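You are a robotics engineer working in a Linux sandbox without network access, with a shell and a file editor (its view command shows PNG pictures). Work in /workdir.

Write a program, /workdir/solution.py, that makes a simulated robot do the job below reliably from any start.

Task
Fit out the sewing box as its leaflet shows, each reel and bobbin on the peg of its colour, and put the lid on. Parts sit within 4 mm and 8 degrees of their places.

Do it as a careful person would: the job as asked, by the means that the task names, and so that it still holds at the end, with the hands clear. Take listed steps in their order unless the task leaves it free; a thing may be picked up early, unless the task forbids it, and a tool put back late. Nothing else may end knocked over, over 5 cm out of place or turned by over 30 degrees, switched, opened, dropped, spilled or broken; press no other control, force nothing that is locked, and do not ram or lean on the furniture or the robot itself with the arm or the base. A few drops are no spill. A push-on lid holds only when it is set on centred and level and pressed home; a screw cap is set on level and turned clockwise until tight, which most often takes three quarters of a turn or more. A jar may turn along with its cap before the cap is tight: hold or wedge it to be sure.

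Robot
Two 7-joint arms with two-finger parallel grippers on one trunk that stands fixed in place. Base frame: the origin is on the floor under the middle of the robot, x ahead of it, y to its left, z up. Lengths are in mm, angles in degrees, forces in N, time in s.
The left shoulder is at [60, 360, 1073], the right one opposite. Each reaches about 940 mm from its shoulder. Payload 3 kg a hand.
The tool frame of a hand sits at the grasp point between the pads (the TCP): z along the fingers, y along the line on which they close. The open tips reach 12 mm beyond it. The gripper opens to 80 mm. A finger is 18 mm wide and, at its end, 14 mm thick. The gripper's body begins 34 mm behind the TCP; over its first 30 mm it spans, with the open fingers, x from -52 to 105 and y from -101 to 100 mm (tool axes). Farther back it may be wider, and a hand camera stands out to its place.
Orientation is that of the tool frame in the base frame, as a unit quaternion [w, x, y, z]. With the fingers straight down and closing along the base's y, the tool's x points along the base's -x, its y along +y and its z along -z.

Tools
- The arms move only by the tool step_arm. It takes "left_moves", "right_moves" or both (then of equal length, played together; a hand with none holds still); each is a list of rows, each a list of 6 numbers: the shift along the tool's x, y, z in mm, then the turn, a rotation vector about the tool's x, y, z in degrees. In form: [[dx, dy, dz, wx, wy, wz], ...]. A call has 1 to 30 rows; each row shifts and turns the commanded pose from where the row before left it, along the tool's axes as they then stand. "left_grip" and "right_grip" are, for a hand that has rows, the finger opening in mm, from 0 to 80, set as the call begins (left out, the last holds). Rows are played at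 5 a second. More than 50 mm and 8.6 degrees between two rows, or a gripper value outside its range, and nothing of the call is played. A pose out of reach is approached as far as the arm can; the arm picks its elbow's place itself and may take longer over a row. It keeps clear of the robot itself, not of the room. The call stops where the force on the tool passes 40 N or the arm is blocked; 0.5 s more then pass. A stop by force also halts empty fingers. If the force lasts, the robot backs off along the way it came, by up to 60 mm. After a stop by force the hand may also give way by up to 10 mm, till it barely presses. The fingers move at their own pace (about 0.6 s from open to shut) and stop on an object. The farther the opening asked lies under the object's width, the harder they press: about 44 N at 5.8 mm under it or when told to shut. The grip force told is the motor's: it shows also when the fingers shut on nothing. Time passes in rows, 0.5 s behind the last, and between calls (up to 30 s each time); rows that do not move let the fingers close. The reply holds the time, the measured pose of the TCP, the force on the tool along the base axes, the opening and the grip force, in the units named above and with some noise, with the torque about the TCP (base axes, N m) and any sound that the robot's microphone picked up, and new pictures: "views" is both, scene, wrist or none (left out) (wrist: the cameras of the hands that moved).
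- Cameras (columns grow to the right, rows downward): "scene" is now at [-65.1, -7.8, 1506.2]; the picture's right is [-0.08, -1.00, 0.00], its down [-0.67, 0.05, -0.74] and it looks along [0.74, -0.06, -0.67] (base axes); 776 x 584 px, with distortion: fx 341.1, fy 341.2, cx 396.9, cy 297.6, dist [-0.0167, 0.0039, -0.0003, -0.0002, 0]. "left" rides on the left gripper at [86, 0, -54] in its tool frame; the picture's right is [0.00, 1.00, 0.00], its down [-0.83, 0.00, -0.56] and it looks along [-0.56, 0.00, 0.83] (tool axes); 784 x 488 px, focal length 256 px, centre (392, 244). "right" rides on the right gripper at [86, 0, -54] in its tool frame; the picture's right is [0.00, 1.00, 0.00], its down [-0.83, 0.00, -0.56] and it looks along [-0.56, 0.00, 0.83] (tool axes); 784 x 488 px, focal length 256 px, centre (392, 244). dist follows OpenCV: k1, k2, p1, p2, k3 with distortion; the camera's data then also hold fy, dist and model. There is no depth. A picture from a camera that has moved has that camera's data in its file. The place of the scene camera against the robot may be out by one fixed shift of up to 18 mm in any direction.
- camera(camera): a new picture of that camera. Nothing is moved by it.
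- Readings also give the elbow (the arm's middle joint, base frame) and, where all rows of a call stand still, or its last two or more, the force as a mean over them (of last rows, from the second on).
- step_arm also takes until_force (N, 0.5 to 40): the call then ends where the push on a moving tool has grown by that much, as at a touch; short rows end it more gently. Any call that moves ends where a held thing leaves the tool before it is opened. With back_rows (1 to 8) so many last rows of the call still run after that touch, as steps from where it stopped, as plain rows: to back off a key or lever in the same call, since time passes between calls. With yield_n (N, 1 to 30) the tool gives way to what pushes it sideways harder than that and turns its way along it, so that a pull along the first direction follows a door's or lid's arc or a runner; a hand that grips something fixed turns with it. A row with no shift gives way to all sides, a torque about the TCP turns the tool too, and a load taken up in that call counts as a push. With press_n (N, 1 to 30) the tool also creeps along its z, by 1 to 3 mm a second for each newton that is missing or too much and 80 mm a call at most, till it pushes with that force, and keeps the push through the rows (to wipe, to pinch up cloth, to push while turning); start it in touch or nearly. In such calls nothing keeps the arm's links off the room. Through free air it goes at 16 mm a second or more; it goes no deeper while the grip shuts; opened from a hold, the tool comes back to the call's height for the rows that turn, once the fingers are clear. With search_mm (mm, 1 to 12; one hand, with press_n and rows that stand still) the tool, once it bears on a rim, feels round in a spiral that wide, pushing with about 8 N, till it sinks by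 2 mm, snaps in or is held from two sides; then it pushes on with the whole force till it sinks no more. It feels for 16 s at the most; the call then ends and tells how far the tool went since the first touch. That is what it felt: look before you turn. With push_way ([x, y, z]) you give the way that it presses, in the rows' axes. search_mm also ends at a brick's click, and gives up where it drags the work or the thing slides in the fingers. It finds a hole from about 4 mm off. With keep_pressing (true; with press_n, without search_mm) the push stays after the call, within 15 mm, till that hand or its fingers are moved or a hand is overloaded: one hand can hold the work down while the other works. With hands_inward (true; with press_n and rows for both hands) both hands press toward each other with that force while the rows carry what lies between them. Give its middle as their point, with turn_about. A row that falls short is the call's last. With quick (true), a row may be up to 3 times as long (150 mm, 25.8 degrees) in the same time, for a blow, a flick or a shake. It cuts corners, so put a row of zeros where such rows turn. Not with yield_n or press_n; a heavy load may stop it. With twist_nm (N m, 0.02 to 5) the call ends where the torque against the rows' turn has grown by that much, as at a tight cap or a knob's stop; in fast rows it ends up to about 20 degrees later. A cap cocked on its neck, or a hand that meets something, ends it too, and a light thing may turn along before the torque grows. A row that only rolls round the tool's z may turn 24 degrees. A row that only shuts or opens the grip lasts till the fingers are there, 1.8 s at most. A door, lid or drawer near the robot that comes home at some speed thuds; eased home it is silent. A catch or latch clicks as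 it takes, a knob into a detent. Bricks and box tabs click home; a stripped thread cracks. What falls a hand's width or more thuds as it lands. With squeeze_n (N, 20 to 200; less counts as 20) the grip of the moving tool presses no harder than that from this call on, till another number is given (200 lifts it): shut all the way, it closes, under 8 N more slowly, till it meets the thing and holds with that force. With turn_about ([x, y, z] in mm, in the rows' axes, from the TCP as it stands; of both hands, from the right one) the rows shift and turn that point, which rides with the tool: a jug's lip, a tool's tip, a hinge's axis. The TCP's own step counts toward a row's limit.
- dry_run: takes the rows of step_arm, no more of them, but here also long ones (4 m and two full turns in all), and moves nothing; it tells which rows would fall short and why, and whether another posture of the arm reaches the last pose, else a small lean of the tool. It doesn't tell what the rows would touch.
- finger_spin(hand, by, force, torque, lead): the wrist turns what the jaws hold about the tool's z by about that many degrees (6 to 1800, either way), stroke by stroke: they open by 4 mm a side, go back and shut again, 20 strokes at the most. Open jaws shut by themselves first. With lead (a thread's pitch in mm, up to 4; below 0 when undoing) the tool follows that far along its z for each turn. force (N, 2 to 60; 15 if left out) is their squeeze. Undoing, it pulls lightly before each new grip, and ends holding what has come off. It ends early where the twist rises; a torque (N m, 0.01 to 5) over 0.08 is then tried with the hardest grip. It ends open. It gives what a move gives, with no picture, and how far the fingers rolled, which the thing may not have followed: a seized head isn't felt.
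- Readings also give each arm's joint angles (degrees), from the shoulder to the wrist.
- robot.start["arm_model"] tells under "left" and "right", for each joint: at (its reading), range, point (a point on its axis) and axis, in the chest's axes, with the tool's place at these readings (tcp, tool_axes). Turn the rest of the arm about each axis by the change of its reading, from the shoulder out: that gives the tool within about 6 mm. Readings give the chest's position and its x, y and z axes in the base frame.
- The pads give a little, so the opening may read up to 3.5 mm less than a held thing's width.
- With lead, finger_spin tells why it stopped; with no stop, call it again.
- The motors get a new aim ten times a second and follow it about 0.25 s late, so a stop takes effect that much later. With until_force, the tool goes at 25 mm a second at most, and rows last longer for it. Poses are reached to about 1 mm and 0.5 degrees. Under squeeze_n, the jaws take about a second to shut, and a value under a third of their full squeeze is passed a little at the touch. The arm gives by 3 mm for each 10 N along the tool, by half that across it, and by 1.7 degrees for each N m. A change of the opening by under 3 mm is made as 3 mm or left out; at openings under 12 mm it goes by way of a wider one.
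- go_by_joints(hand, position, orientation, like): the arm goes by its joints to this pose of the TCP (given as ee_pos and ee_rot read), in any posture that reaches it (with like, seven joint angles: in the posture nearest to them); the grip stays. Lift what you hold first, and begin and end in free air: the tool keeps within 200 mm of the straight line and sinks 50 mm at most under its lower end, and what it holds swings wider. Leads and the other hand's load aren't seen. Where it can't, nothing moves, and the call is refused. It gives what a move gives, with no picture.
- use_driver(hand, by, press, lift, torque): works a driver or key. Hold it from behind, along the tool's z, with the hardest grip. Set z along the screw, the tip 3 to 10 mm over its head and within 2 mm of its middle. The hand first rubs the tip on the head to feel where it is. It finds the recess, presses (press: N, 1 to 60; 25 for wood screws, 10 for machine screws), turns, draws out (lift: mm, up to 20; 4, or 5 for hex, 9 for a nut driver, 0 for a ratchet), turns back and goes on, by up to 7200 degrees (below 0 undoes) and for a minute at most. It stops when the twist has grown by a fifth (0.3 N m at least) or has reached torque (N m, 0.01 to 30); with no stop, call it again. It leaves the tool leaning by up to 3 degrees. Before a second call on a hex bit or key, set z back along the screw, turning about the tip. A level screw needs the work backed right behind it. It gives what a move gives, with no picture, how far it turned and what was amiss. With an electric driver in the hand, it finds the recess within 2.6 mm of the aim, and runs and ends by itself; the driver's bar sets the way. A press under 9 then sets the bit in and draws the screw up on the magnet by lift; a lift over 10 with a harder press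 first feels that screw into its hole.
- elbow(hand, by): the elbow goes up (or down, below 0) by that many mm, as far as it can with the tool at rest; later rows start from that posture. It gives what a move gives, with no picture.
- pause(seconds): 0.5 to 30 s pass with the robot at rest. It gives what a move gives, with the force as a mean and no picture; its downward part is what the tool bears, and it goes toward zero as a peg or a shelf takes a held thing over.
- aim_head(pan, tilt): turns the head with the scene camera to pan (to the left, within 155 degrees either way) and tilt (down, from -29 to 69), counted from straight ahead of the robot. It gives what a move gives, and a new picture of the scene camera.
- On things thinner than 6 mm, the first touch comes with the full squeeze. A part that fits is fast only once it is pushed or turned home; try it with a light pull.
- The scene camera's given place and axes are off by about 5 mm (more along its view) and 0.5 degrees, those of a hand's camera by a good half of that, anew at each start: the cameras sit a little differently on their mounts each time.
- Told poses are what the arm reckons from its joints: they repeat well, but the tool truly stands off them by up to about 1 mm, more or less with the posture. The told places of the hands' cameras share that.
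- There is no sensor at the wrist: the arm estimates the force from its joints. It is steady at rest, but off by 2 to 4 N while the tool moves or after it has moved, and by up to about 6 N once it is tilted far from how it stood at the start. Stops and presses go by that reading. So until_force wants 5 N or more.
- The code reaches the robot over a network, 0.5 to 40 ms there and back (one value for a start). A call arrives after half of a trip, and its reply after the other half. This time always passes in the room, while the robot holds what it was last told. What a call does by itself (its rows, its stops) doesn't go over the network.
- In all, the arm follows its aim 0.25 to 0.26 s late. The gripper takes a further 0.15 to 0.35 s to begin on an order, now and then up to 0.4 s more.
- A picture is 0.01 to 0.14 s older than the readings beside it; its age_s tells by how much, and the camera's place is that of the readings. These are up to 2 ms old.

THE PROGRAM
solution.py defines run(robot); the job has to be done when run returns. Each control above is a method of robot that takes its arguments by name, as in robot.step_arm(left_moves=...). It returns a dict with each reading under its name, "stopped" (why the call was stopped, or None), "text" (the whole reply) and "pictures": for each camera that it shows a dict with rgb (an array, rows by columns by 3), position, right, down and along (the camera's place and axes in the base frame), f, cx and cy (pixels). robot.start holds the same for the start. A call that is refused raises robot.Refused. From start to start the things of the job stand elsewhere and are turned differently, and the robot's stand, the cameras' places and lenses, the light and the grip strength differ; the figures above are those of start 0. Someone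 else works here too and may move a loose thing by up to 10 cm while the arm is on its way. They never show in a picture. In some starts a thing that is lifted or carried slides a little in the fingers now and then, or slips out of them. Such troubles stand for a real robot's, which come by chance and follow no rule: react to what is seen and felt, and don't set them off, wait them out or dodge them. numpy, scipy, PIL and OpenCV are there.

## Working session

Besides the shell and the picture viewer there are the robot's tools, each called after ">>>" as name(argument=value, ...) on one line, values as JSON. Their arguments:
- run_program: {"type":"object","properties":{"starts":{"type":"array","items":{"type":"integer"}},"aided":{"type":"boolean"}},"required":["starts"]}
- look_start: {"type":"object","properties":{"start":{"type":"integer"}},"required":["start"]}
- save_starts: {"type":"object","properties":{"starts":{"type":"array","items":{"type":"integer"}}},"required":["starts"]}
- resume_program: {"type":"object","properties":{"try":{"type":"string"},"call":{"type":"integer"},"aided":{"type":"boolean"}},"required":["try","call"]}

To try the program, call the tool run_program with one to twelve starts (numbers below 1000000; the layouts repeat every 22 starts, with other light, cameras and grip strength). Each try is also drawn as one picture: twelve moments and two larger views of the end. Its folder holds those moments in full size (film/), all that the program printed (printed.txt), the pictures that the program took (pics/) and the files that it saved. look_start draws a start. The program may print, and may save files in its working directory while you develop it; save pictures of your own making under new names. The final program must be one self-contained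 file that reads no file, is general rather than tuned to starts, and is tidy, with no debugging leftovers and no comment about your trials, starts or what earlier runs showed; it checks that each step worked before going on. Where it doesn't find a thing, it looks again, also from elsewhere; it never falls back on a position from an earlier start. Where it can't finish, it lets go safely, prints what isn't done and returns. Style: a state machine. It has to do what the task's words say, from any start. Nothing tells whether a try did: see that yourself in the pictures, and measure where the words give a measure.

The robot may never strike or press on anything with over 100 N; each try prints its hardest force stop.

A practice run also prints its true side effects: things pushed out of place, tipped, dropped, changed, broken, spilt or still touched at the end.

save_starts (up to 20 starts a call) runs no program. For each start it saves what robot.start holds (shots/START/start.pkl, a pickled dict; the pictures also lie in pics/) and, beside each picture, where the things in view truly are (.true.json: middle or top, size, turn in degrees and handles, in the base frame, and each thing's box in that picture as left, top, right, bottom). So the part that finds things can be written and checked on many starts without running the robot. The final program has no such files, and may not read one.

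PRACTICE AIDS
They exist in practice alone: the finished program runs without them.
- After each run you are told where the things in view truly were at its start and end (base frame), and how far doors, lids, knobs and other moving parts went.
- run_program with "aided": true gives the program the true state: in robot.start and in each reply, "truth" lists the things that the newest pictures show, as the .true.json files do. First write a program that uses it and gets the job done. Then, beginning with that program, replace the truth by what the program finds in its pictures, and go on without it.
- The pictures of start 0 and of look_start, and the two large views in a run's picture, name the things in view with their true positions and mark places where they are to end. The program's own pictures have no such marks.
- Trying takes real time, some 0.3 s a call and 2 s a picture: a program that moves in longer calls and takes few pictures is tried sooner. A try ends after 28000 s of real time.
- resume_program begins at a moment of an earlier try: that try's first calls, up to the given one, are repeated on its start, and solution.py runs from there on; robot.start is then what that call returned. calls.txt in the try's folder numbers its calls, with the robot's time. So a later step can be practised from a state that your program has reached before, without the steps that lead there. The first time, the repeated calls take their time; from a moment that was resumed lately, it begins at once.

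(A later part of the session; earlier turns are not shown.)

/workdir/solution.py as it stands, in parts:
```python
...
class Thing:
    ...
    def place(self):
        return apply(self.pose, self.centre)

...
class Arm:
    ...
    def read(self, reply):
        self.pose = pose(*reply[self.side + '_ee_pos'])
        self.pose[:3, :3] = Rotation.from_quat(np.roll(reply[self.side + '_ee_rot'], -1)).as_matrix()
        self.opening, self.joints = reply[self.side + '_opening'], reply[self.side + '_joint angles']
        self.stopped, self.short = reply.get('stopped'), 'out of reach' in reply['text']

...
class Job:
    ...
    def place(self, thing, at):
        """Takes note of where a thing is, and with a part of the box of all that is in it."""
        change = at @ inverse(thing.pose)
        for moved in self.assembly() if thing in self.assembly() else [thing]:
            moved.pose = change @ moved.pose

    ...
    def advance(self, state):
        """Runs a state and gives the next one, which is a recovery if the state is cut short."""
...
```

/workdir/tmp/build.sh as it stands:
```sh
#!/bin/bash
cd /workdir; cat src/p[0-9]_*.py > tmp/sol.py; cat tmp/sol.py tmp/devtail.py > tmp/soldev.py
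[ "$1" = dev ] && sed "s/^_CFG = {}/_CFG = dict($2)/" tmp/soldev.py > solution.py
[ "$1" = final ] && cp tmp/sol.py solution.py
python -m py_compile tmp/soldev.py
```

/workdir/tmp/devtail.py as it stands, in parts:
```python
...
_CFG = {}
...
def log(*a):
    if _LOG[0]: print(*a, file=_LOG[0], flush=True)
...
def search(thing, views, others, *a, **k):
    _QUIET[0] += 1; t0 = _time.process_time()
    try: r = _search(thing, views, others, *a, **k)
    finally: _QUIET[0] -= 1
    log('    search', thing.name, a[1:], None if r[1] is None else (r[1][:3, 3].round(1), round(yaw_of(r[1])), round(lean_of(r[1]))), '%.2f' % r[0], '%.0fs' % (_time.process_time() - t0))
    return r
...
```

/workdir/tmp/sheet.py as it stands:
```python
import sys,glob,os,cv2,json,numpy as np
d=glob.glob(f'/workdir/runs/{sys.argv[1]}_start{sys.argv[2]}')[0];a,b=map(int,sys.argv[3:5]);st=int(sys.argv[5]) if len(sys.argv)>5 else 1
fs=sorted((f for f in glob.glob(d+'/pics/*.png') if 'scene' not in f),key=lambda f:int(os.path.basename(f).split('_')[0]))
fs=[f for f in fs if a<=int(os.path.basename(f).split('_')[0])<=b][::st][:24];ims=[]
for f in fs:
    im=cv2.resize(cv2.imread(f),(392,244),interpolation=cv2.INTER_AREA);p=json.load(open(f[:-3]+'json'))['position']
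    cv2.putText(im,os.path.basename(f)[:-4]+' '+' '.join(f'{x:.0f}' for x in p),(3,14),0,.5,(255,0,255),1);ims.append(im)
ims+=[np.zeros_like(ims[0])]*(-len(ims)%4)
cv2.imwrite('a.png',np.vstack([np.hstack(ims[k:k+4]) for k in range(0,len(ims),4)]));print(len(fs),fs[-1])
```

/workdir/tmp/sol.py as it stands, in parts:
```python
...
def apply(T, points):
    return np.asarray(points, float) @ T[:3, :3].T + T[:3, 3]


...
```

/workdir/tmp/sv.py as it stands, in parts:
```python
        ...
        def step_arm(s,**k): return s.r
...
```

View /workdir/tmp/a.png

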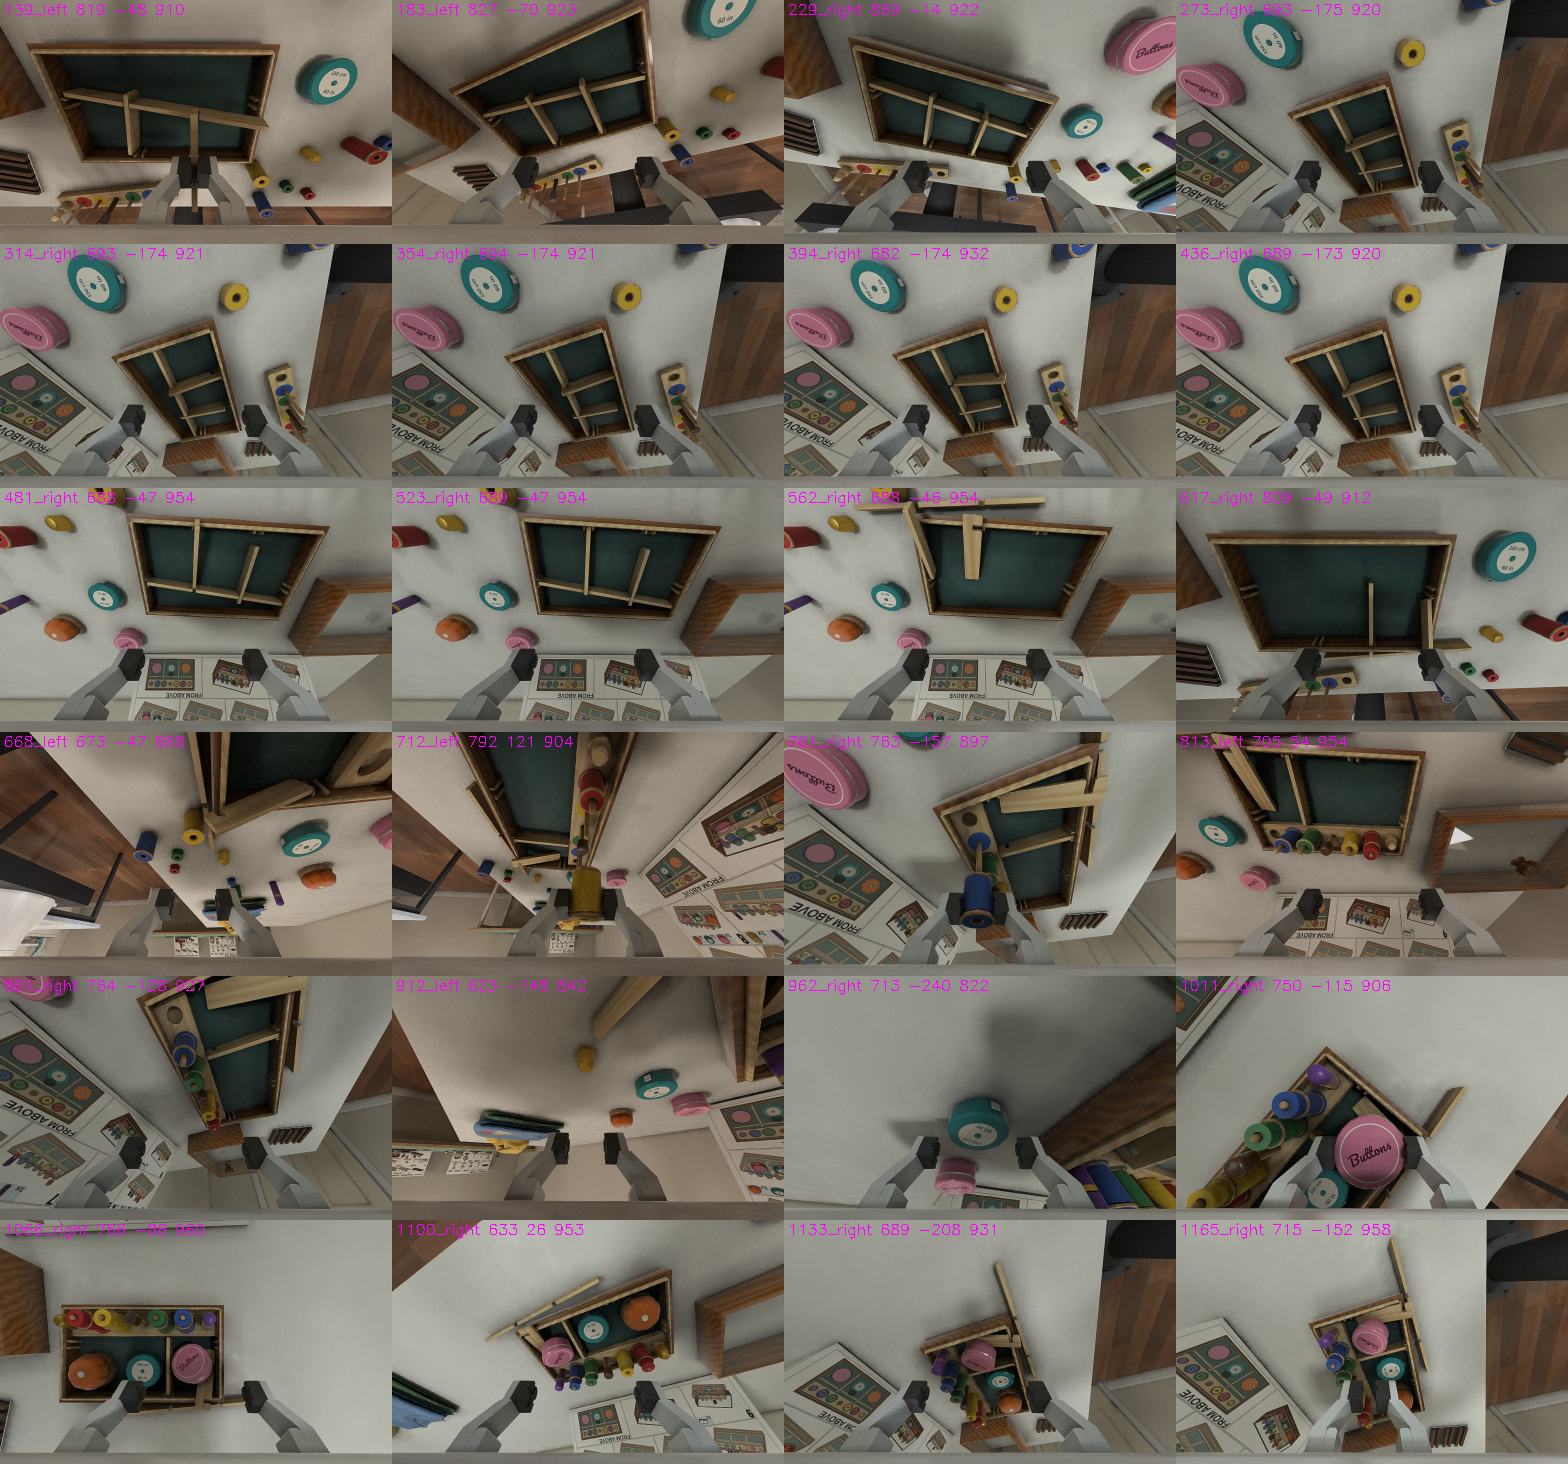

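```bash
cd /workdir/tmp && python sheet.py 035 99 131 215 1; sed -n 1,200p devtail.py; sed -n 112,135p ../runs/035_start99/calls.txt | tr '\n' ';'
```

```text
23 /workdir/runs/035_start99/pics/215_right.png


# ================= development only
import pickle as _pk, time as _time, traceback as _tb, os as _os
np.set_printoptions(precision=2, suppress=True, linewidth=220)
_CFG = {}
_LOG = [None]
def log(*a):
    if _LOG[0]: print(*a, file=_LOG[0], flush=True)
def _six(T): return np.r_[T[:3, 3], rotation_of(T)]
_fit = fit
_QUIET = [0]
def fit(thing, views, others, freedoms, span=1.0, pivot=None):
    b = thing.pose.copy(); s = _fit(thing, views, others, freedoms, span, pivot)
    if not _QUIET[0]:
        log('    fit', thing.name, [getattr(v, 'k', None) for v in views], 'sup %.2f' % s, 'at', thing.pose[:3, 3], 'd', thing.pose[:3, 3] - b[:3, 3], rotation_of(thing.pose @ inverse(b)))
    return s
_search = search
def search(thing, views, others, *a, **k):
    _QUIET[0] += 1; t0 = _time.process_time()
    try: r = _search(thing, views, others, *a, **k)
    finally: _QUIET[0] -= 1
    log('    search', thing.name, a[1:], None if r[1] is None else (r[1][:3, 3].round(1), round(yaw_of(r[1])), round(lean_of(r[1]))), '%.2f' % r[0], '%.0fs' % (_time.process_time() - t0))
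    return r
_hunt = hunt
def hunt(thing, views, others, table):
    _QUIET[0] += 1; t0 = _time.process_time()
    try: r = _hunt(thing, views, others, table)
    finally: _QUIET[0] -= 1
    if not _QUIET[0]: log('    hunt', thing.name, len(views), thing.at(r[1]).place.round(1), round(yaw_of(r[1])), 'lean', round(lean_of(r[1])), '%.2f' % r[0], '%.0fs' % (_time.process_time() - t0))
    return r
_presence = presence
def presence(thing, views, others, rivals=()):
    p = _presence(thing, views, others, rivals)
    if not _QUIET[0] and p < 0.7: log('    presence', thing.name, '%.2f' % p)
    return p
_fs = Job.follow_slide
def _fs2(self, view):
    h = self.hold.copy(); s0 = self.sight[0]; _QUIET[0] += 1
    try: _fs(self, view)
    finally: _QUIET[0] -= 1
    if not np.allclose(h, self.hold): log('    SLIDE', _six(h @ inverse(self.hold)), '%.2f > %.2f' % (s0, self.sight[0]))
Job.follow_slide = _fs2
_look = Arm.look
_VIEWS = {}
def _look2(self):
    v = _look(self); v.k = self.robot.n
    if getattr(self.robot, 'replay', False): _VIEWS[v.k] = v
    return v
Arm.look = _look2
class _Rec:
    def __init__(s, robot):
        s.r = robot; s.start = robot.start; s.Refused = robot.Refused; s.n = 0; s.armed = 0; s.watch = None; s.told = set(); s.dice = np.random.default_rng(int(robot.start['pictures']['scene']['rgb'].sum()) + _CFG.get('seed', 0)); s.f = open('calls.pkl', 'wb'); s.dump('start', {}, robot.start)
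    def dump(s, name, kw, r):
        d = dict(r); d['pictures'] = {k: {**p, 'rgb': cv2.imencode('.png', p['rgb'])[1]} for k, p in r.get('pictures', {}).items()}
        _pk.dump((name, kw, d), s.f); s.f.flush()
    def __getattr__(s, name):
        def call(**kw):
            h = 'left' if 'left_moves' in kw else 'right'; rows = kw.get(h + '_moves', [])
            if s.armed and name == 'step_arm' and len(rows) >= 9 and 'until_force' not in kw:
                k = int(s.dice.integers(2, len(rows) - 1)); w, s.armed = s.armed, 0
                s.r.step_arm(**{h + '_moves': rows[:k]})
                s.r.step_arm(**{h + '_moves': (rows[k:k + 1] + [STILL] * 2), h + '_grip': min(w + 8, 80)})
                r = dict(s.r.step_arm(**{h + '_moves': [STILL] * 5, h + '_grip': 0})); r['stopped'] = 'STAGED: the held thing left the tool'
            else: r = getattr(s.r, name)(**kw)
            s.n += 1; s.dump(name, kw, r); _logcall(s.n, name, kw, r)
            for t in r.get('truth', []) if s.watch else []:
                if s.watch in t['name'] and t.get('tilt') and str(t) not in s.told: s.told.add(str(t)); log('    TRUTH', t['name'], t['centre'], t['yaw'], 'tilt', t['tilt'])
            return r
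        return call
def _logcall(n, name, kw, r):
    h = 'left' if 'left_moves' in kw else 'right'
    if 'right_ee_pos' not in r: log('  #%d' % n, name, r['text'][:200]); return
    o = {k: v for k, v in kw.items() if 'moves' not in k}
    extra = ' OUT_OF_REACH' if 'out of reach' in r['text'] else ''
    if 'search_mm' in kw or r.get('sound') or 'heard' in r['text']: extra += ' TEXT ' + r['text'][:260].replace('\n', '|')
    log('  #%d' % n, h[0], len(kw.get(h + '_moves', [])), o or '', 't%.0f' % r['t'], r[h + '_ee_pos'], 'F', r[h + '_contact_force'], 'o', r[h + '_opening'], ('STOP ' + r['stopped'][:60]) if r['stopped'] else '', extra)
def _drive(job, hook=None):
    state = job.survey
    while state:
        log('STATE', state.__name__, job.part.name if job.part else '')
        if state.__name__ == 'approach':
            p = job.plan; log('    plan', p.arm.side, 'cost %.1f' % p.cost, 'fall %.1f' % p.fall, 'pick', np.array(angles_of(p.start @ p.hold)), '%.0f' % p.arm.stretch(p.start @ p.hold), 'place', np.array(angles_of(p.goal @ p.hold)), '%.0f' % p.arm.stretch(p.goal @ p.hold), 'hold', p.hold[:3, 3], 'open', p.opening, 'lean %.0f>%.0f>%.0f' % (lean_of(p.start), lean_of(p.goal), lean_of(p.rest)), 'roll %.2f %.2f' % ((p.start @ p.hold)[2, 1], (p.goal @ p.hold)[2, 1]), 'to', job.receiver.name if job.receiver else p.goal[:3, 3])
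        if hook: hook(job, state.__name__)
        state = job.advance(state)
    log('END', len(job.fitted), {k: v for k, v in job.tries.items() if v > 1})
_DROPPED = set()
def _stage(job, state):
    rec = job.arms[0].robot
    if state == 'choose' and _CFG.get('last') in job.fitted + list(_SKIPPED): job.steps = {k: v for k, v in job.steps.items() if k in job.fitted}
    if state == 'carry' and job.receiver and job.part.name not in _DROPPED and any(w in job.part.name for w in _CFG.get('drop', ())):
        _DROPPED.add(job.part.name); rec.armed = job.plan.grip.width; rec.watch = job.part.name.split()[-1]
    if state == 'align': rec.armed = 0
    if state == 'choose' and _CFG.get('shove') in job.fitted and 'shove' not in _DROPPED and job.room_to_draw()[0] < 6:
        global DRAW_LIMIT
        _DROPPED.add('shove'); keep = [(t, t.pose.copy()) for t in job.assembly()]; DRAW_LIMIT = 120; job.draw_box(); DRAW_LIMIT = 42.0
        log('    STAGED shove', job.things['box'].pose[:3, 3] - keep[0][1][:3, 3])
        for t, p in keep: t.pose = p
        if rec.dice.random() < _CFG.get('blind', 0):
            def once(views): del job.find_box; return False
            job.find_box = once
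    if state == 'insert' and job.receiver and job.step.loose and _CFG.get('off') and job.part.name not in _DROPPED:
        _DROPPED.add(job.part.name); d = rec.dice.uniform(-6, 6, 2); job.seat = pose(*d) @ job.seat @ pose(yaw=rec.dice.uniform(-25, 25)); log('    STAGED offset', d)
_SKIPPED = set()
_give_up = Job.give_up
def _give_up2(self, reason):
    name = self.next_step(); log('FAILED', name, reason)
    if not _CFG or name is None or self.extent is None or name in ('rack', 'long divider') or self.hold is not None or self.offered: return _give_up(self, reason)
    gone = {name, name.replace('reel', 'bobbin')}; _SKIPPED.update(gone)
    self.steps = {k: v for k, v in self.steps.items() if k not in gone}
    return self.choose
Job.give_up = _give_up2
def run(robot):
    _LOG[0] = open('log.txt', 'w')
    try: _drive(Job(_Rec(robot)), _stage if _CFG else None)
    except Exception: log(_tb.format_exc()); print('CRASH', _tb.format_exc()[-300:])
112 228.8 s step_arm;113 229.5 s step_arm;114 232.3 s step_arm;115 233.0 s step_arm;116 234.9 s step_arm;117 238.0 s step_arm;118 239.5 s step_arm;119 241.6 s step_arm;120 242.3 s step_arm;121 245.1 s step_arm;122 245.8 s step_arm;123 247.1 s step_arm;124 250.2 s step_arm;125 251.7 s step_arm;126 253.7 s step_arm;127 254.5 s step_arm;128 256.8 s step_arm;129 257.5 s step_arm;130 259.0 s step_arm;131 264.1 s step_arm;132 265.3 s step_arm;133 267.5 s step_arm;134 269.4 s step_arm;135 270.5 s step_arm;
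```

View /workdir/tmp/a.png

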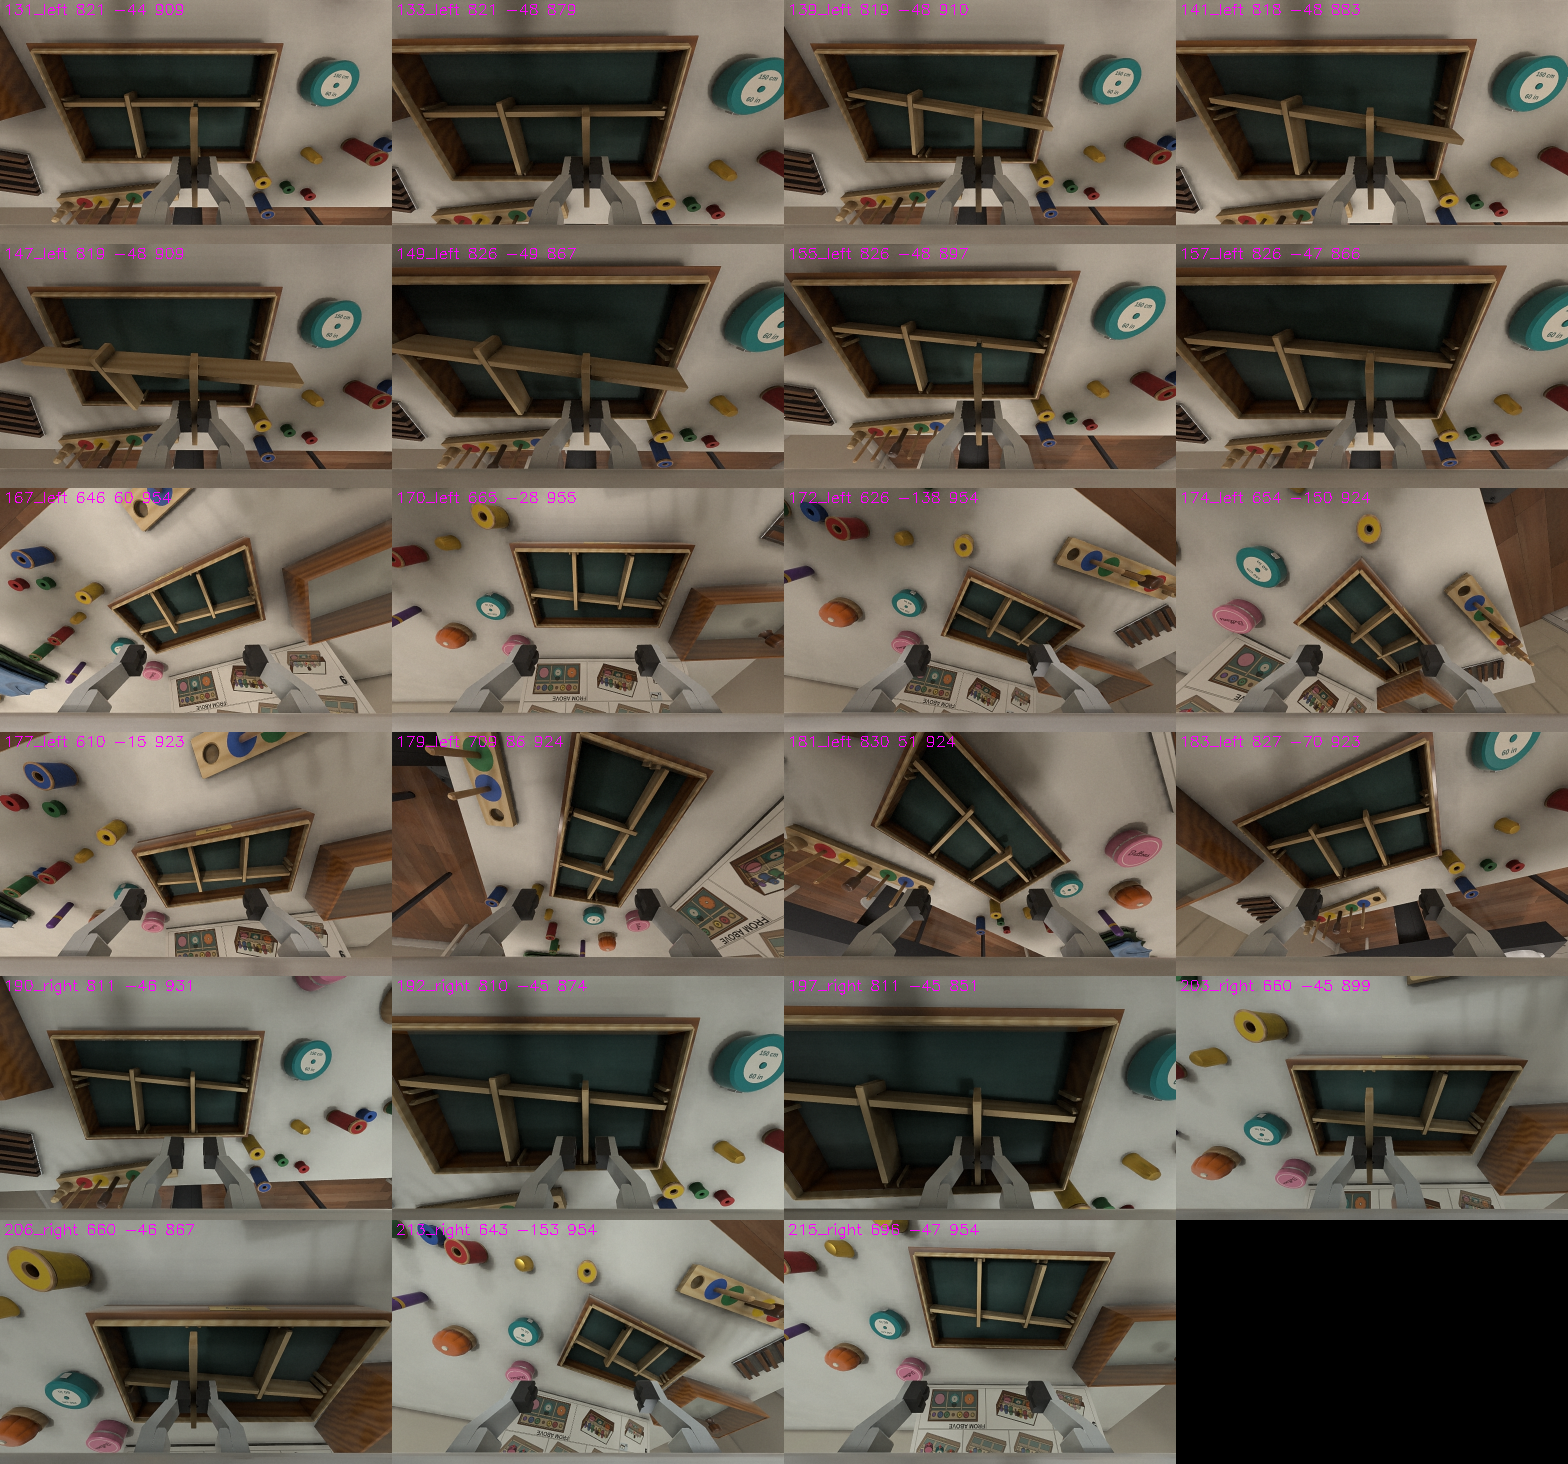

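```bash
cd /workdir/tmp && cp ../solution.py final_v1.py && python - <<'E'
s=open('devtail.py').read()
s=s.replace("""        state = job.advance(state)
""","""        state = job.advance(state) if job.arms[0].robot.n < _CFG.get('stop', 9999) else None
""")
open('devtail.py','w').write(s)
E
./build.sh dev "last='second short divider',stop=150"; cat > catches.py <<'E'
import glob,re,sys
for f in sorted(glob.glob('/workdir/runs/0[2-9]*/log.txt')):
    L=open(f).read().split('\n');hold=None;o=[]
    for i,l in enumerate(L):
        if l.startswith('    plan'): hold=re.search(r'hold \[([^\]]*)\]',l).group(1).split();place=re.search(r'place \[([^\]]*)\]',l).group(1).split();tob=l.endswith('box')
        if l.startswith('STATE put_back'): tob=False
        if l.startswith('STATE insert') and sys.argv[1] in l and tob:
            j=i+1;zs=[]
            while L[j].startswith('  #'):
                if 'until_force' in L[j]: zs.append(float(re.search(r't\d+ \[([^\]]*)\]',L[j]).group(1).split(',')[2]))
                j+=1
            o.append(f"{l.split()[2][0]}{zs[-1]-748.5-float(hold[2]):.0f}"+('' if 'release' in L[j] else '!'+f'({float(place[0]):.0f},{float(place[1]):.0f})'))
    if any('!' in x or abs(float(x[1:]))>3 for x in o): print(f[14:-8],*o)
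    else: print(end='.')
E
python catches.py short
```

```text
021_start59 f-1 s6!(-180,-5) s-1
021_start60 f24!(-0,0) f1 s-0
021_start61 f-1 s4
..022_start64 f7!(-0,5)
.......024_start19 f29!(180,-15)
024_start6 f30!(-180,-15) f30!(-180,-15) f30!(-180,-15) f30!(-180,-15) f29!(-180,-15) f0
025_start12 s9!(-0,20)
.........027_start8 f0 s25!(1,5) s1
....029_start70 f21!(-0,0) f18 f1 s-0
..029_start76 f-1 s7
.030_start78 f23!(1,0) f21!(1,0) f24!(1,0) f23!(1,0) f24!(1,0) f1 s1
..............
```

>>> run_program(starts=[99], aided=true)

```text
start 99: the program ran to its end; ended at 211 s after 100 calls; force stops 0; side effects: none; picture: runs/036_start99/film.png
truly, at the start (base frame, mm): long divider middle [681.0, 267.0, 755.0], turned -103.0 degrees; short divider middle [615.0, 283.0, 755.0], turned -103.0 degrees; short divider middle [648.0, 275.0, 755.0], turned -103.0 degrees; peg rack middle [638.0, 23.0, 773.0], turned -83.0 degrees; cotton reel middle [703.0, -289.0, 758.0], turned 110.0 degrees; plastic bobbin middle [594.0, -259.0, 746.0], turned 105.0 degrees; cotton reel middle [659.0, -146.0, 758.0], turned 92.0 degrees; plastic bobbin middle [729.0, -429.0, 746.0], turned 79.0 degrees; cotton reel middle [719.0, -384.0, 758.0], turned 117.0 degrees; plastic bobbin middle [613.0, -214.0, 746.0], turned 124.0 degrees; cotton reel middle [583.0, -170.0, 758.0], turned 93.0 degrees; plastic bobbin middle [706.0, -338.0, 746.0], turned 54.0 degrees; brass thimble middle [689.0, -228.0, 751.0], turned 66.0 degrees; needle case middle [807.0, -371.0, 768.0], turned 57.0 degrees; felt pincushion middle [869.0, -320.0, 758.0], turned -78.0 degrees; round tape measure middle [797.0, -207.0, 750.0], turned -98.0 degrees
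truly, at the end (base frame, mm): long divider middle [772.0, -9.0, 759.0], turned -90.0 degrees; short divider middle [740.0, -48.0, 759.0], turned 0.0 degrees; short divider middle [739.0, 29.0, 759.0], turned 0.0 degrees; peg rack middle [638.0, 23.0, 773.0], turned -83.0 degrees; cotton reel middle [703.0, -289.0, 758.0], turned 110.0 degrees; plastic bobbin middle [594.0, -259.0, 746.0], turned 105.0 degrees; cotton reel middle [659.0, -146.0, 758.0], turned 92.0 degrees; plastic bobbin middle [729.0, -429.0, 746.0], turned 79.0 degrees; cotton reel middle [719.0, -384.0, 758.0], turned 117.0 degrees; plastic bobbin middle [613.0, -214.0, 746.0], turned 124.0 degrees; cotton reel middle [583.0, -170.0, 758.0], turned 93.0 degrees; plastic bobbin middle [706.0, -338.0, 746.0], turned 54.0 degrees; brass thimble middle [689.0, -228.0, 751.0], turned 66.0 degrees; needle case middle [807.0, -371.0, 768.0], turned 57.0 degrees; felt pincushion middle [869.0, -320.0, 758.0], turned -78.0 degrees; round tape measure middle [797.0, -207.0, 750.0], turned -98.0 degrees
```

```bash
cd /workdir && cat > solution.py <<'E'
import numpy as np
from scipy.spatial.transform import Rotation
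def show(r):
    print(r['t'], r['left_ee_pos'], r['left_ee_rot'], 'F', r['left_contact_force'], 'T', r['left_torque'], r['left_opening'], r.get('stopped'))
    for t in r.get('truth', []):
        if 'divider' in t['name']: print('    ', t['name'], t['centre'], t['yaw'], t.get('tilt'))
def run(robot):
    show(robot.start)
    r = robot.step_arm(left_moves=[[0] * 6] * 2, views='wrist'); show(r)
    for k in range(5):
        up = Rotation.from_quat(np.roll(r['left_ee_rot'], -1)).inv().apply([0, 0, 3.0])
        r = robot.step_arm(left_moves=[[*up, 0, 0, 0], [0] * 6], views='wrist'); show(r)
E
```

```text
(no output)
```

>>> resume_program(try="035_start99", call=117, aided=true)

```text
start 99: the program ran to its end; ended at 244 s after 6 calls; force stops 0; side effects: sb short0 is still touched; picture: runs/037_start99/film.png
truly, at the start (base frame, mm): long divider middle [681.0, 267.0, 755.0], turned -103.0 degrees; short divider middle [615.0, 283.0, 755.0], turned -103.0 degrees; short divider middle [648.0, 275.0, 755.0], turned -103.0 degrees; peg rack middle [638.0, 23.0, 773.0], turned -83.0 degrees; cotton reel middle [703.0, -289.0, 758.0], turned 110.0 degrees; plastic bobbin middle [594.0, -259.0, 746.0], turned 105.0 degrees; cotton reel middle [659.0, -146.0, 758.0], turned 92.0 degrees; plastic bobbin middle [729.0, -429.0, 746.0], turned 79.0 degrees; cotton reel middle [719.0, -384.0, 758.0], turned 117.0 degrees; plastic bobbin middle [613.0, -214.0, 746.0], turned 124.0 degrees; cotton reel middle [583.0, -170.0, 758.0], turned 93.0 degrees; plastic bobbin middle [706.0, -338.0, 746.0], turned 54.0 degrees; brass thimble middle [689.0, -228.0, 751.0], turned 66.0 degrees; needle case middle [807.0, -371.0, 768.0], turned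 57.0 degrees; felt pincushion middle [869.0, -320.0, 758.0], turned -78.0 degrees; round tape measure middle [797.0, -207.0, 750.0], turned -98.0 degrees
truly, at the end (base frame, mm): long divider middle [775.0, -11.0, 789.0], turned -95.0 degrees; short divider middle [742.0, -48.0, 802.0], turned 0.0 degrees; short divider middle [747.0, 30.0, 776.0], turned -5.0 degrees; peg rack middle [591.0, 99.0, 773.0], turned -82.0 degrees; cotton reel middle [703.0, -289.0, 758.0], turned 110.0 degrees; plastic bobbin middle [594.0, -259.0, 746.0], turned 105.0 degrees; cotton reel middle [659.0, -146.0, 758.0], turned 92.0 degrees; plastic bobbin middle [729.0, -429.0, 746.0], turned 79.0 degrees; cotton reel middle [719.0, -384.0, 758.0], turned 117.0 degrees; plastic bobbin middle [613.0, -214.0, 746.0], turned 124.0 degrees; cotton reel middle [583.0, -170.0, 758.0], turned 93.0 degrees; plastic bobbin middle [706.0, -338.0, 746.0], turned 54.0 degrees; brass thimble middle [689.0, -228.0, 751.0], turned 66.0 degrees; needle case middle [807.0, -371.0, 768.0], turned 57.0 degrees; felt pincushion middle [869.0, -320.0, 758.0], turned -78.0 degrees; round tape measure middle [797.0, -207.0, 750.0], turned -98.0 degrees
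238.0 [741.1, -48.7, 800.2] [0.006, 0.996, -0.006, 0.091] F [0.5, -0.5, 2.4] T [-0.05, 0.1, 0.24] 4.2 stopped in row 13 (left hand): the force on the tool changed by as much as was asked; the commanded pose now lies on the row's line, as far along as the tool got
     long divider [775.0, -12.0, 773.0] -97.0 8
     short divider [742.0, -49.0, 788.0] -1.0 11
     short divider [747.0, 29.0, 766.0] -6.0 8
238.9 [740.6, -48.5, 800.2] [0.001, 0.996, -0.002, 0.087] F [1.0, 0.1, 3.9] T [-0.05, -0.01, 0.25] 4.2 None
     long divider [774.0, -12.0, 773.0] -97.0 8
     short divider [742.0, -48.0, 788.0] 0.0 10
     short divider [747.0, 30.0, 766.0] -6.0 8
239.9 [740.7, -48.7, 802.0] [0.001, 0.996, -0.003, 0.085] F [0.4, -0.2, 1.0] T [-0.01, 0.15, 0.19] 4.2 None
     long divider [775.0, -11.0, 776.0] -97.0 8
     short divider [741.0, -48.0, 790.0] 0.0 10
     short divider [747.0, 30.0, 768.0] -6.0 9
240.8 [740.5, -48.6, 805.2] [0.001, 0.996, -0.002, 0.086] F [0.5, 0.6, 0.6] T [-0.05, 0.06, 0.27] 4.2 None
     long divider [775.0, -11.0, 780.0] -96.0 8
     short divider [742.0, -48.0, 793.0] 0.0 10
     short divider [747.0, 30.0, 771.0] -5.0 11
241.8 [740.4, -48.4, 808.4] [0.001, 0.996, -0.002, 0.085] F [0.6, 0.6, 0.7] T [-0.06, 0.06, 0.21] 4.2 None
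     long divider [775.0, -11.0, 783.0] -96.0 11
     short divider [742.0, -48.0, 796.0] 0.0 10
     short divider [747.0, 30.0, 773.0] -5.0 13
242.7 [740.4, -48.2, 811.1] [0.001, 0.996, -0.002, 0.085] F [0.0, 1.0, -0.4] T [-0.14, 0.11, 0.21] 4.2 None
     long divider [775.0, -11.0, 786.0] -95.0 12
     short divider [742.0, -48.0, 799.0] 0.0 10
     short divider [747.0, 30.0, 774.0] -5.0 15
243.7 [740.7, -48.3, 814.4] [0.001, 0.996, -0.002, 0.085] F [-0.3, 0.1, -0.4] T [-0.06, 0.12, 0.14] 4.2 None
     long divider [775.0, -11.0, 789.0] -95.0 14
     short divider [742.0, -48.0, 802.0] 0.0 10
     short divider [747.0, 30.0, 776.0] -5.0 17
```

```bash
cd /workdir && cat > solution.py <<'E'
import numpy as np
from scipy.spatial.transform import Rotation
def show(r):
    print(r['t'], r['left_ee_pos'], r['left_ee_rot'], 'F', r['left_contact_force'], r['left_opening'], (r.get('stopped') or '')[:20], *[f"| {t['centre']} {t['yaw']} {t.get('tilt')}" for t in r.get('truth', []) if 'divider' in t['name']][:2])
def run(robot):
    show(robot.start)
    r = robot.step_arm(left_moves=[[0] * 6] * 2, views='wrist'); show(r)
    for way in [(0, 0, -2)] * 3 + [(-1.35, 0, 0)] * 2 + [(0, 0, -1.5)] * 5:
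        d = Rotation.from_quat(np.roll(r['left_ee_rot'], -1)).inv().apply(way)
        r = robot.step_arm(left_moves=[[*d, 0, 0, 0], [0] * 6], views='wrist', until_force=8); show(r)
E
```

```text
(no output)
```

>>> resume_program(try="035_start99", call=116, aided=true)

```text
start 99: the program ran to its end; ended at 245 s after 11 calls; force stops 0; side effects: sb short0 is still touched; picture: runs/038_start99/film.png
truly, at the start (base frame, mm): long divider middle [681.0, 267.0, 755.0], turned -103.0 degrees; short divider middle [615.0, 283.0, 755.0], turned -103.0 degrees; short divider middle [648.0, 275.0, 755.0], turned -103.0 degrees; peg rack middle [638.0, 23.0, 773.0], turned -83.0 degrees; cotton reel middle [703.0, -289.0, 758.0], turned 110.0 degrees; plastic bobbin middle [594.0, -259.0, 746.0], turned 105.0 degrees; cotton reel middle [659.0, -146.0, 758.0], turned 92.0 degrees; plastic bobbin middle [729.0, -429.0, 746.0], turned 79.0 degrees; cotton reel middle [719.0, -384.0, 758.0], turned 117.0 degrees; plastic bobbin middle [613.0, -214.0, 746.0], turned 124.0 degrees; cotton reel middle [583.0, -170.0, 758.0], turned 93.0 degrees; plastic bobbin middle [706.0, -338.0, 746.0], turned 54.0 degrees; brass thimble middle [689.0, -228.0, 751.0], turned 66.0 degrees; needle case middle [807.0, -371.0, 768.0], turned 57.0 degrees; felt pincushion middle [869.0, -320.0, 758.0], turned -78.0 degrees; round tape measure middle [797.0, -207.0, 750.0], turned -98.0 degrees
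truly, at the end (base frame, mm): long divider middle [777.0, -12.0, 773.0], turned -97.0 degrees; short divider middle [744.0, -49.0, 784.0], turned 0.0 degrees; short divider middle [749.0, 30.0, 767.0], turned -7.0 degrees; peg rack middle [591.0, 99.0, 773.0], turned -82.0 degrees; cotton reel middle [703.0, -289.0, 758.0], turned 110.0 degrees; plastic bobbin middle [594.0, -259.0, 746.0], turned 105.0 degrees; cotton reel middle [659.0, -146.0, 758.0], turned 92.0 degrees; plastic bobbin middle [729.0, -429.0, 746.0], turned 79.0 degrees; cotton reel middle [719.0, -384.0, 758.0], turned 117.0 degrees; plastic bobbin middle [613.0, -214.0, 746.0], turned 124.0 degrees; cotton reel middle [583.0, -170.0, 758.0], turned 93.0 degrees; plastic bobbin middle [706.0, -338.0, 746.0], turned 54.0 degrees; brass thimble middle [689.0, -228.0, 751.0], turned 66.0 degrees; needle case middle [807.0, -371.0, 768.0], turned 57.0 degrees; felt pincushion middle [869.0, -320.0, 758.0], turned -78.0 degrees; round tape measure middle [797.0, -207.0, 750.0], turned -98.0 degrees
234.9 [743.2, -49.5, 806.3] [0.003, 0.996, -0.006, 0.091] F [0.0, -1.3, 4.8] 4.5  | [776.0, -13.0, 773.0] -97.0 7 | [744.0, -49.0, 793.0] -1.0 5
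235.8 [743.2, -49.2, 805.9] [0.002, 0.996, -0.006, 0.091] F [-0.1, -1.0, 4.5] 4.5  | [776.0, -13.0, 773.0] -97.0 7 | [744.0, -49.0, 793.0] -1.0 4
236.8 [743.5, -49.1, 804.2] [0.002, 0.996, -0.005, 0.092] F [-0.1, -0.2, 6.4] 4.5  | [776.0, -12.0, 773.0] -97.0 7 | [744.0, -49.0, 791.0] -1.0 6
237.7 [743.1, -48.9, 802.2] [0.003, 0.996, -0.005, 0.092] F [0.1, -0.1, 6.6] 4.5  | [776.0, -12.0, 773.0] -97.0 7 | [744.0, -49.0, 789.0] -1.0 9
238.6 [743.3, -48.8, 800.7] [0.003, 0.996, -0.005, 0.092] F [0.3, -0.7, 7.6] 4.2  | [776.0, -12.0, 773.0] -97.0 8 | [744.0, -49.0, 788.0] -1.0 10
239.6 [742.3, -48.7, 800.4] [0.003, 0.996, -0.005, 0.092] F [1.4, -1.0, 6.1] 4.2  | [776.0, -12.0, 773.0] -97.0 7 | [743.0, -49.0, 788.0] -1.0 10
240.5 [741.3, -48.5, 799.5] [0.003, 0.996, -0.005, 0.092] F [1.6, -0.9, 5.9] 4.2  | [775.0, -12.0, 773.0] -97.0 8 | [742.0, -48.0, 787.0] -1.0 10
241.5 [741.6, -48.7, 799.1] [0.003, 0.996, -0.005, 0.091] F [1.5, 0.5, 6.7] 4.2  | [776.0, -12.0, 773.0] -97.0 7 | [743.0, -48.0, 787.0] -1.0 10
242.4 [742.2, -48.4, 798.9] [0.003, 0.996, -0.005, 0.092] F [2.3, 1.2, 9.2] 4.2  | [776.0, -12.0, 773.0] -97.0 7 | [743.0, -48.0, 786.0] -1.0 10
243.3 [742.3, -48.3, 798.4] [0.003, 0.996, -0.006, 0.092] F [1.9, 1.5, 10.8] 4.2  | [776.0, -12.0, 773.0] -97.0 7 | [743.0, -48.0, 786.0] -1.0 10
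244.3 [742.3, -48.3, 797.8] [0.003, 0.996, -0.006, 0.093] F [1.8, 2.1, 12.2] 4.2  | [776.0, -12.0, 773.0] -97.0 7 | [744.0, -48.0, 785.0] -1.0 11
245.2 [743.0, -48.7, 796.2] [0.005, 0.995, -0.004, 0.096] F [1.9, 1.2, 12.0] 4.2  | [777.0, -12.0, 773.0] -97.0 8 | [744.0, -49.0, 784.0] 0.0 12
```

```bash
cd /workdir; ls; ls src tmp; wc -l src/*.py; cat solution.py | head -40
```

```text
pics
runs
shots
solution.py
src
start0
tmp
src:
p0_head.py
p1_geometry.py
p2_models.py
p3_vision.py
p4_finding.py
p5_arm.py
p6_planning.py
p7_job.py

tmp:
__pycache__
a.png
b.png
ba.py
ba2.py
ba8.log
ba9.log
build.sh
c1.pkl
c2.pkl
cal.pkl
cal.py
cases_16_31.pkl
cases_16_37.pkl
cases_16_38.pkl
cases_16_41.pkl
cases_16_44.pkl
catches.py
ch_a.txt
ch_b.txt
ch_old.txt
chain.py
cl.py
col.py
coll.py
cols.pkl
crop.py
d1.log
d1.py
d2.log
d2.py
d3.py
d4.py
d5.py
d6.py
d7.py
d_a.txt
d_b.txt
det.py
det0.pkl
det1.pkl
det10.pkl
det11.pkl
det12.pkl
det13.pkl
det14.pkl
det15.pkl
det16.pkl
det17.pkl
det18.pkl
det19.pkl
det2.pkl
det2.py
det20.pkl
det21.pkl
det3.pkl
det4.pkl
det5.pkl
det6.pkl
det7.pkl
det8.pkl
det9.pkl
detall.sh
dev.py
devtail.py
e1.py
e2.py
e3.py
e4.py
ed.py
ev.sh
fin.py
final_v1.py
geo.py
geom.py
hand.py
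ik.py
init22.py
ins.py
ins2.py
ins3.py
j.py
j2.py
leaf.py
leafall.py
leaflet.png
lg.sh
m.py
m61.txt
meas.py
mem.log
mem.py
memrp.py
memrp.txt
mount.pkl
n.txt
n1.pkl
n1.py
n2.py
n3.py
n4.py
n5.py
n6.py
nf.py
nf2.py
nfall.sh
nv.py
o1.txt
o2.txt
old
ov.py
ov0.png
ov1.png
ov2.py
p005.pkl
pic.py
plansim.py
poses22.pkl
pres.py
pres2.py
probe_lib.py
ps_a.txt
ps_b.txt
ps_old.txt
q005.pkl
raw.py
raw2.py
reach.py
res.py
rp.py
sd
sd1.py
sd2.py
sd3.py
sd4.py
sdrec.py
sdrec.txt
sdres_a.pkl
sdres_b.pkl
sdres_c.pkl
sheet.py
show.py
sl.py
sl2.py
sl3.py
slide_17_46.pkl
slide_17_47.pkl
slide_17_48.pkl
slide_17_49.pkl
slide_17_50.pkl
slide_17_52.pkl
slides.py
sm.sh
sn.py
snap.py
snapall.sh
snaps
sol.py
soldev.py
soldev_new.py
sq.py
src_v1
src_v2
src_v3
src_v4
src_v5_mid
src_v6
src_v7
src_v8
src_v9
st.sh
sv.py
sv0.txt
sv1.txt
sy_a.txt
sy_b.txt
synth.py
t.py
t2.py
t2a.txt
t2b.txt
t3.py
t4.py
t5.py
t6.py
t7.py
tb.py
tb0.txt
tb1.txt
tb2.py
tb3.py
top.png
top.py
tq.py
trk.py
v.py
w1.py
w2.py
w3.py
    20 src/p0_head.py
   116 src/p1_geometry.py
   188 src/p2_models.py
   220 src/p3_vision.py
   301 src/p4_finding.py
   177 src/p5_arm.py
   257 src/p6_planning.py
   723 src/p7_job.py
  2002 total
import numpy as np
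from scipy.spatial.transform import Rotation
def show(r):
    print(r['t'], r['left_ee_pos'], r['left_ee_rot'], 'F', r['left_contact_force'], r['left_opening'], (r.get('stopped') or '')[:20], *[f"| {t['centre']} {t['yaw']} {t.get('tilt')}" for t in r.get('truth', []) if 'divider' in t['name']][:2])
def run(robot):
    show(robot.start)
    r = robot.step_arm(left_moves=[[0] * 6] * 2, views='wrist'); show(r)
    for way in [(0, 0, -2)] * 3 + [(-1.35, 0, 0)] * 2 + [(0, 0, -1.5)] * 5:
        d = Rotation.from_quat(np.roll(r['left_ee_rot'], -1)).inv().apply(way)
        r = robot.step_arm(left_moves=[[*d, 0, 0, 0], [0] * 6], views='wrist', until_force=8); show(r)
```

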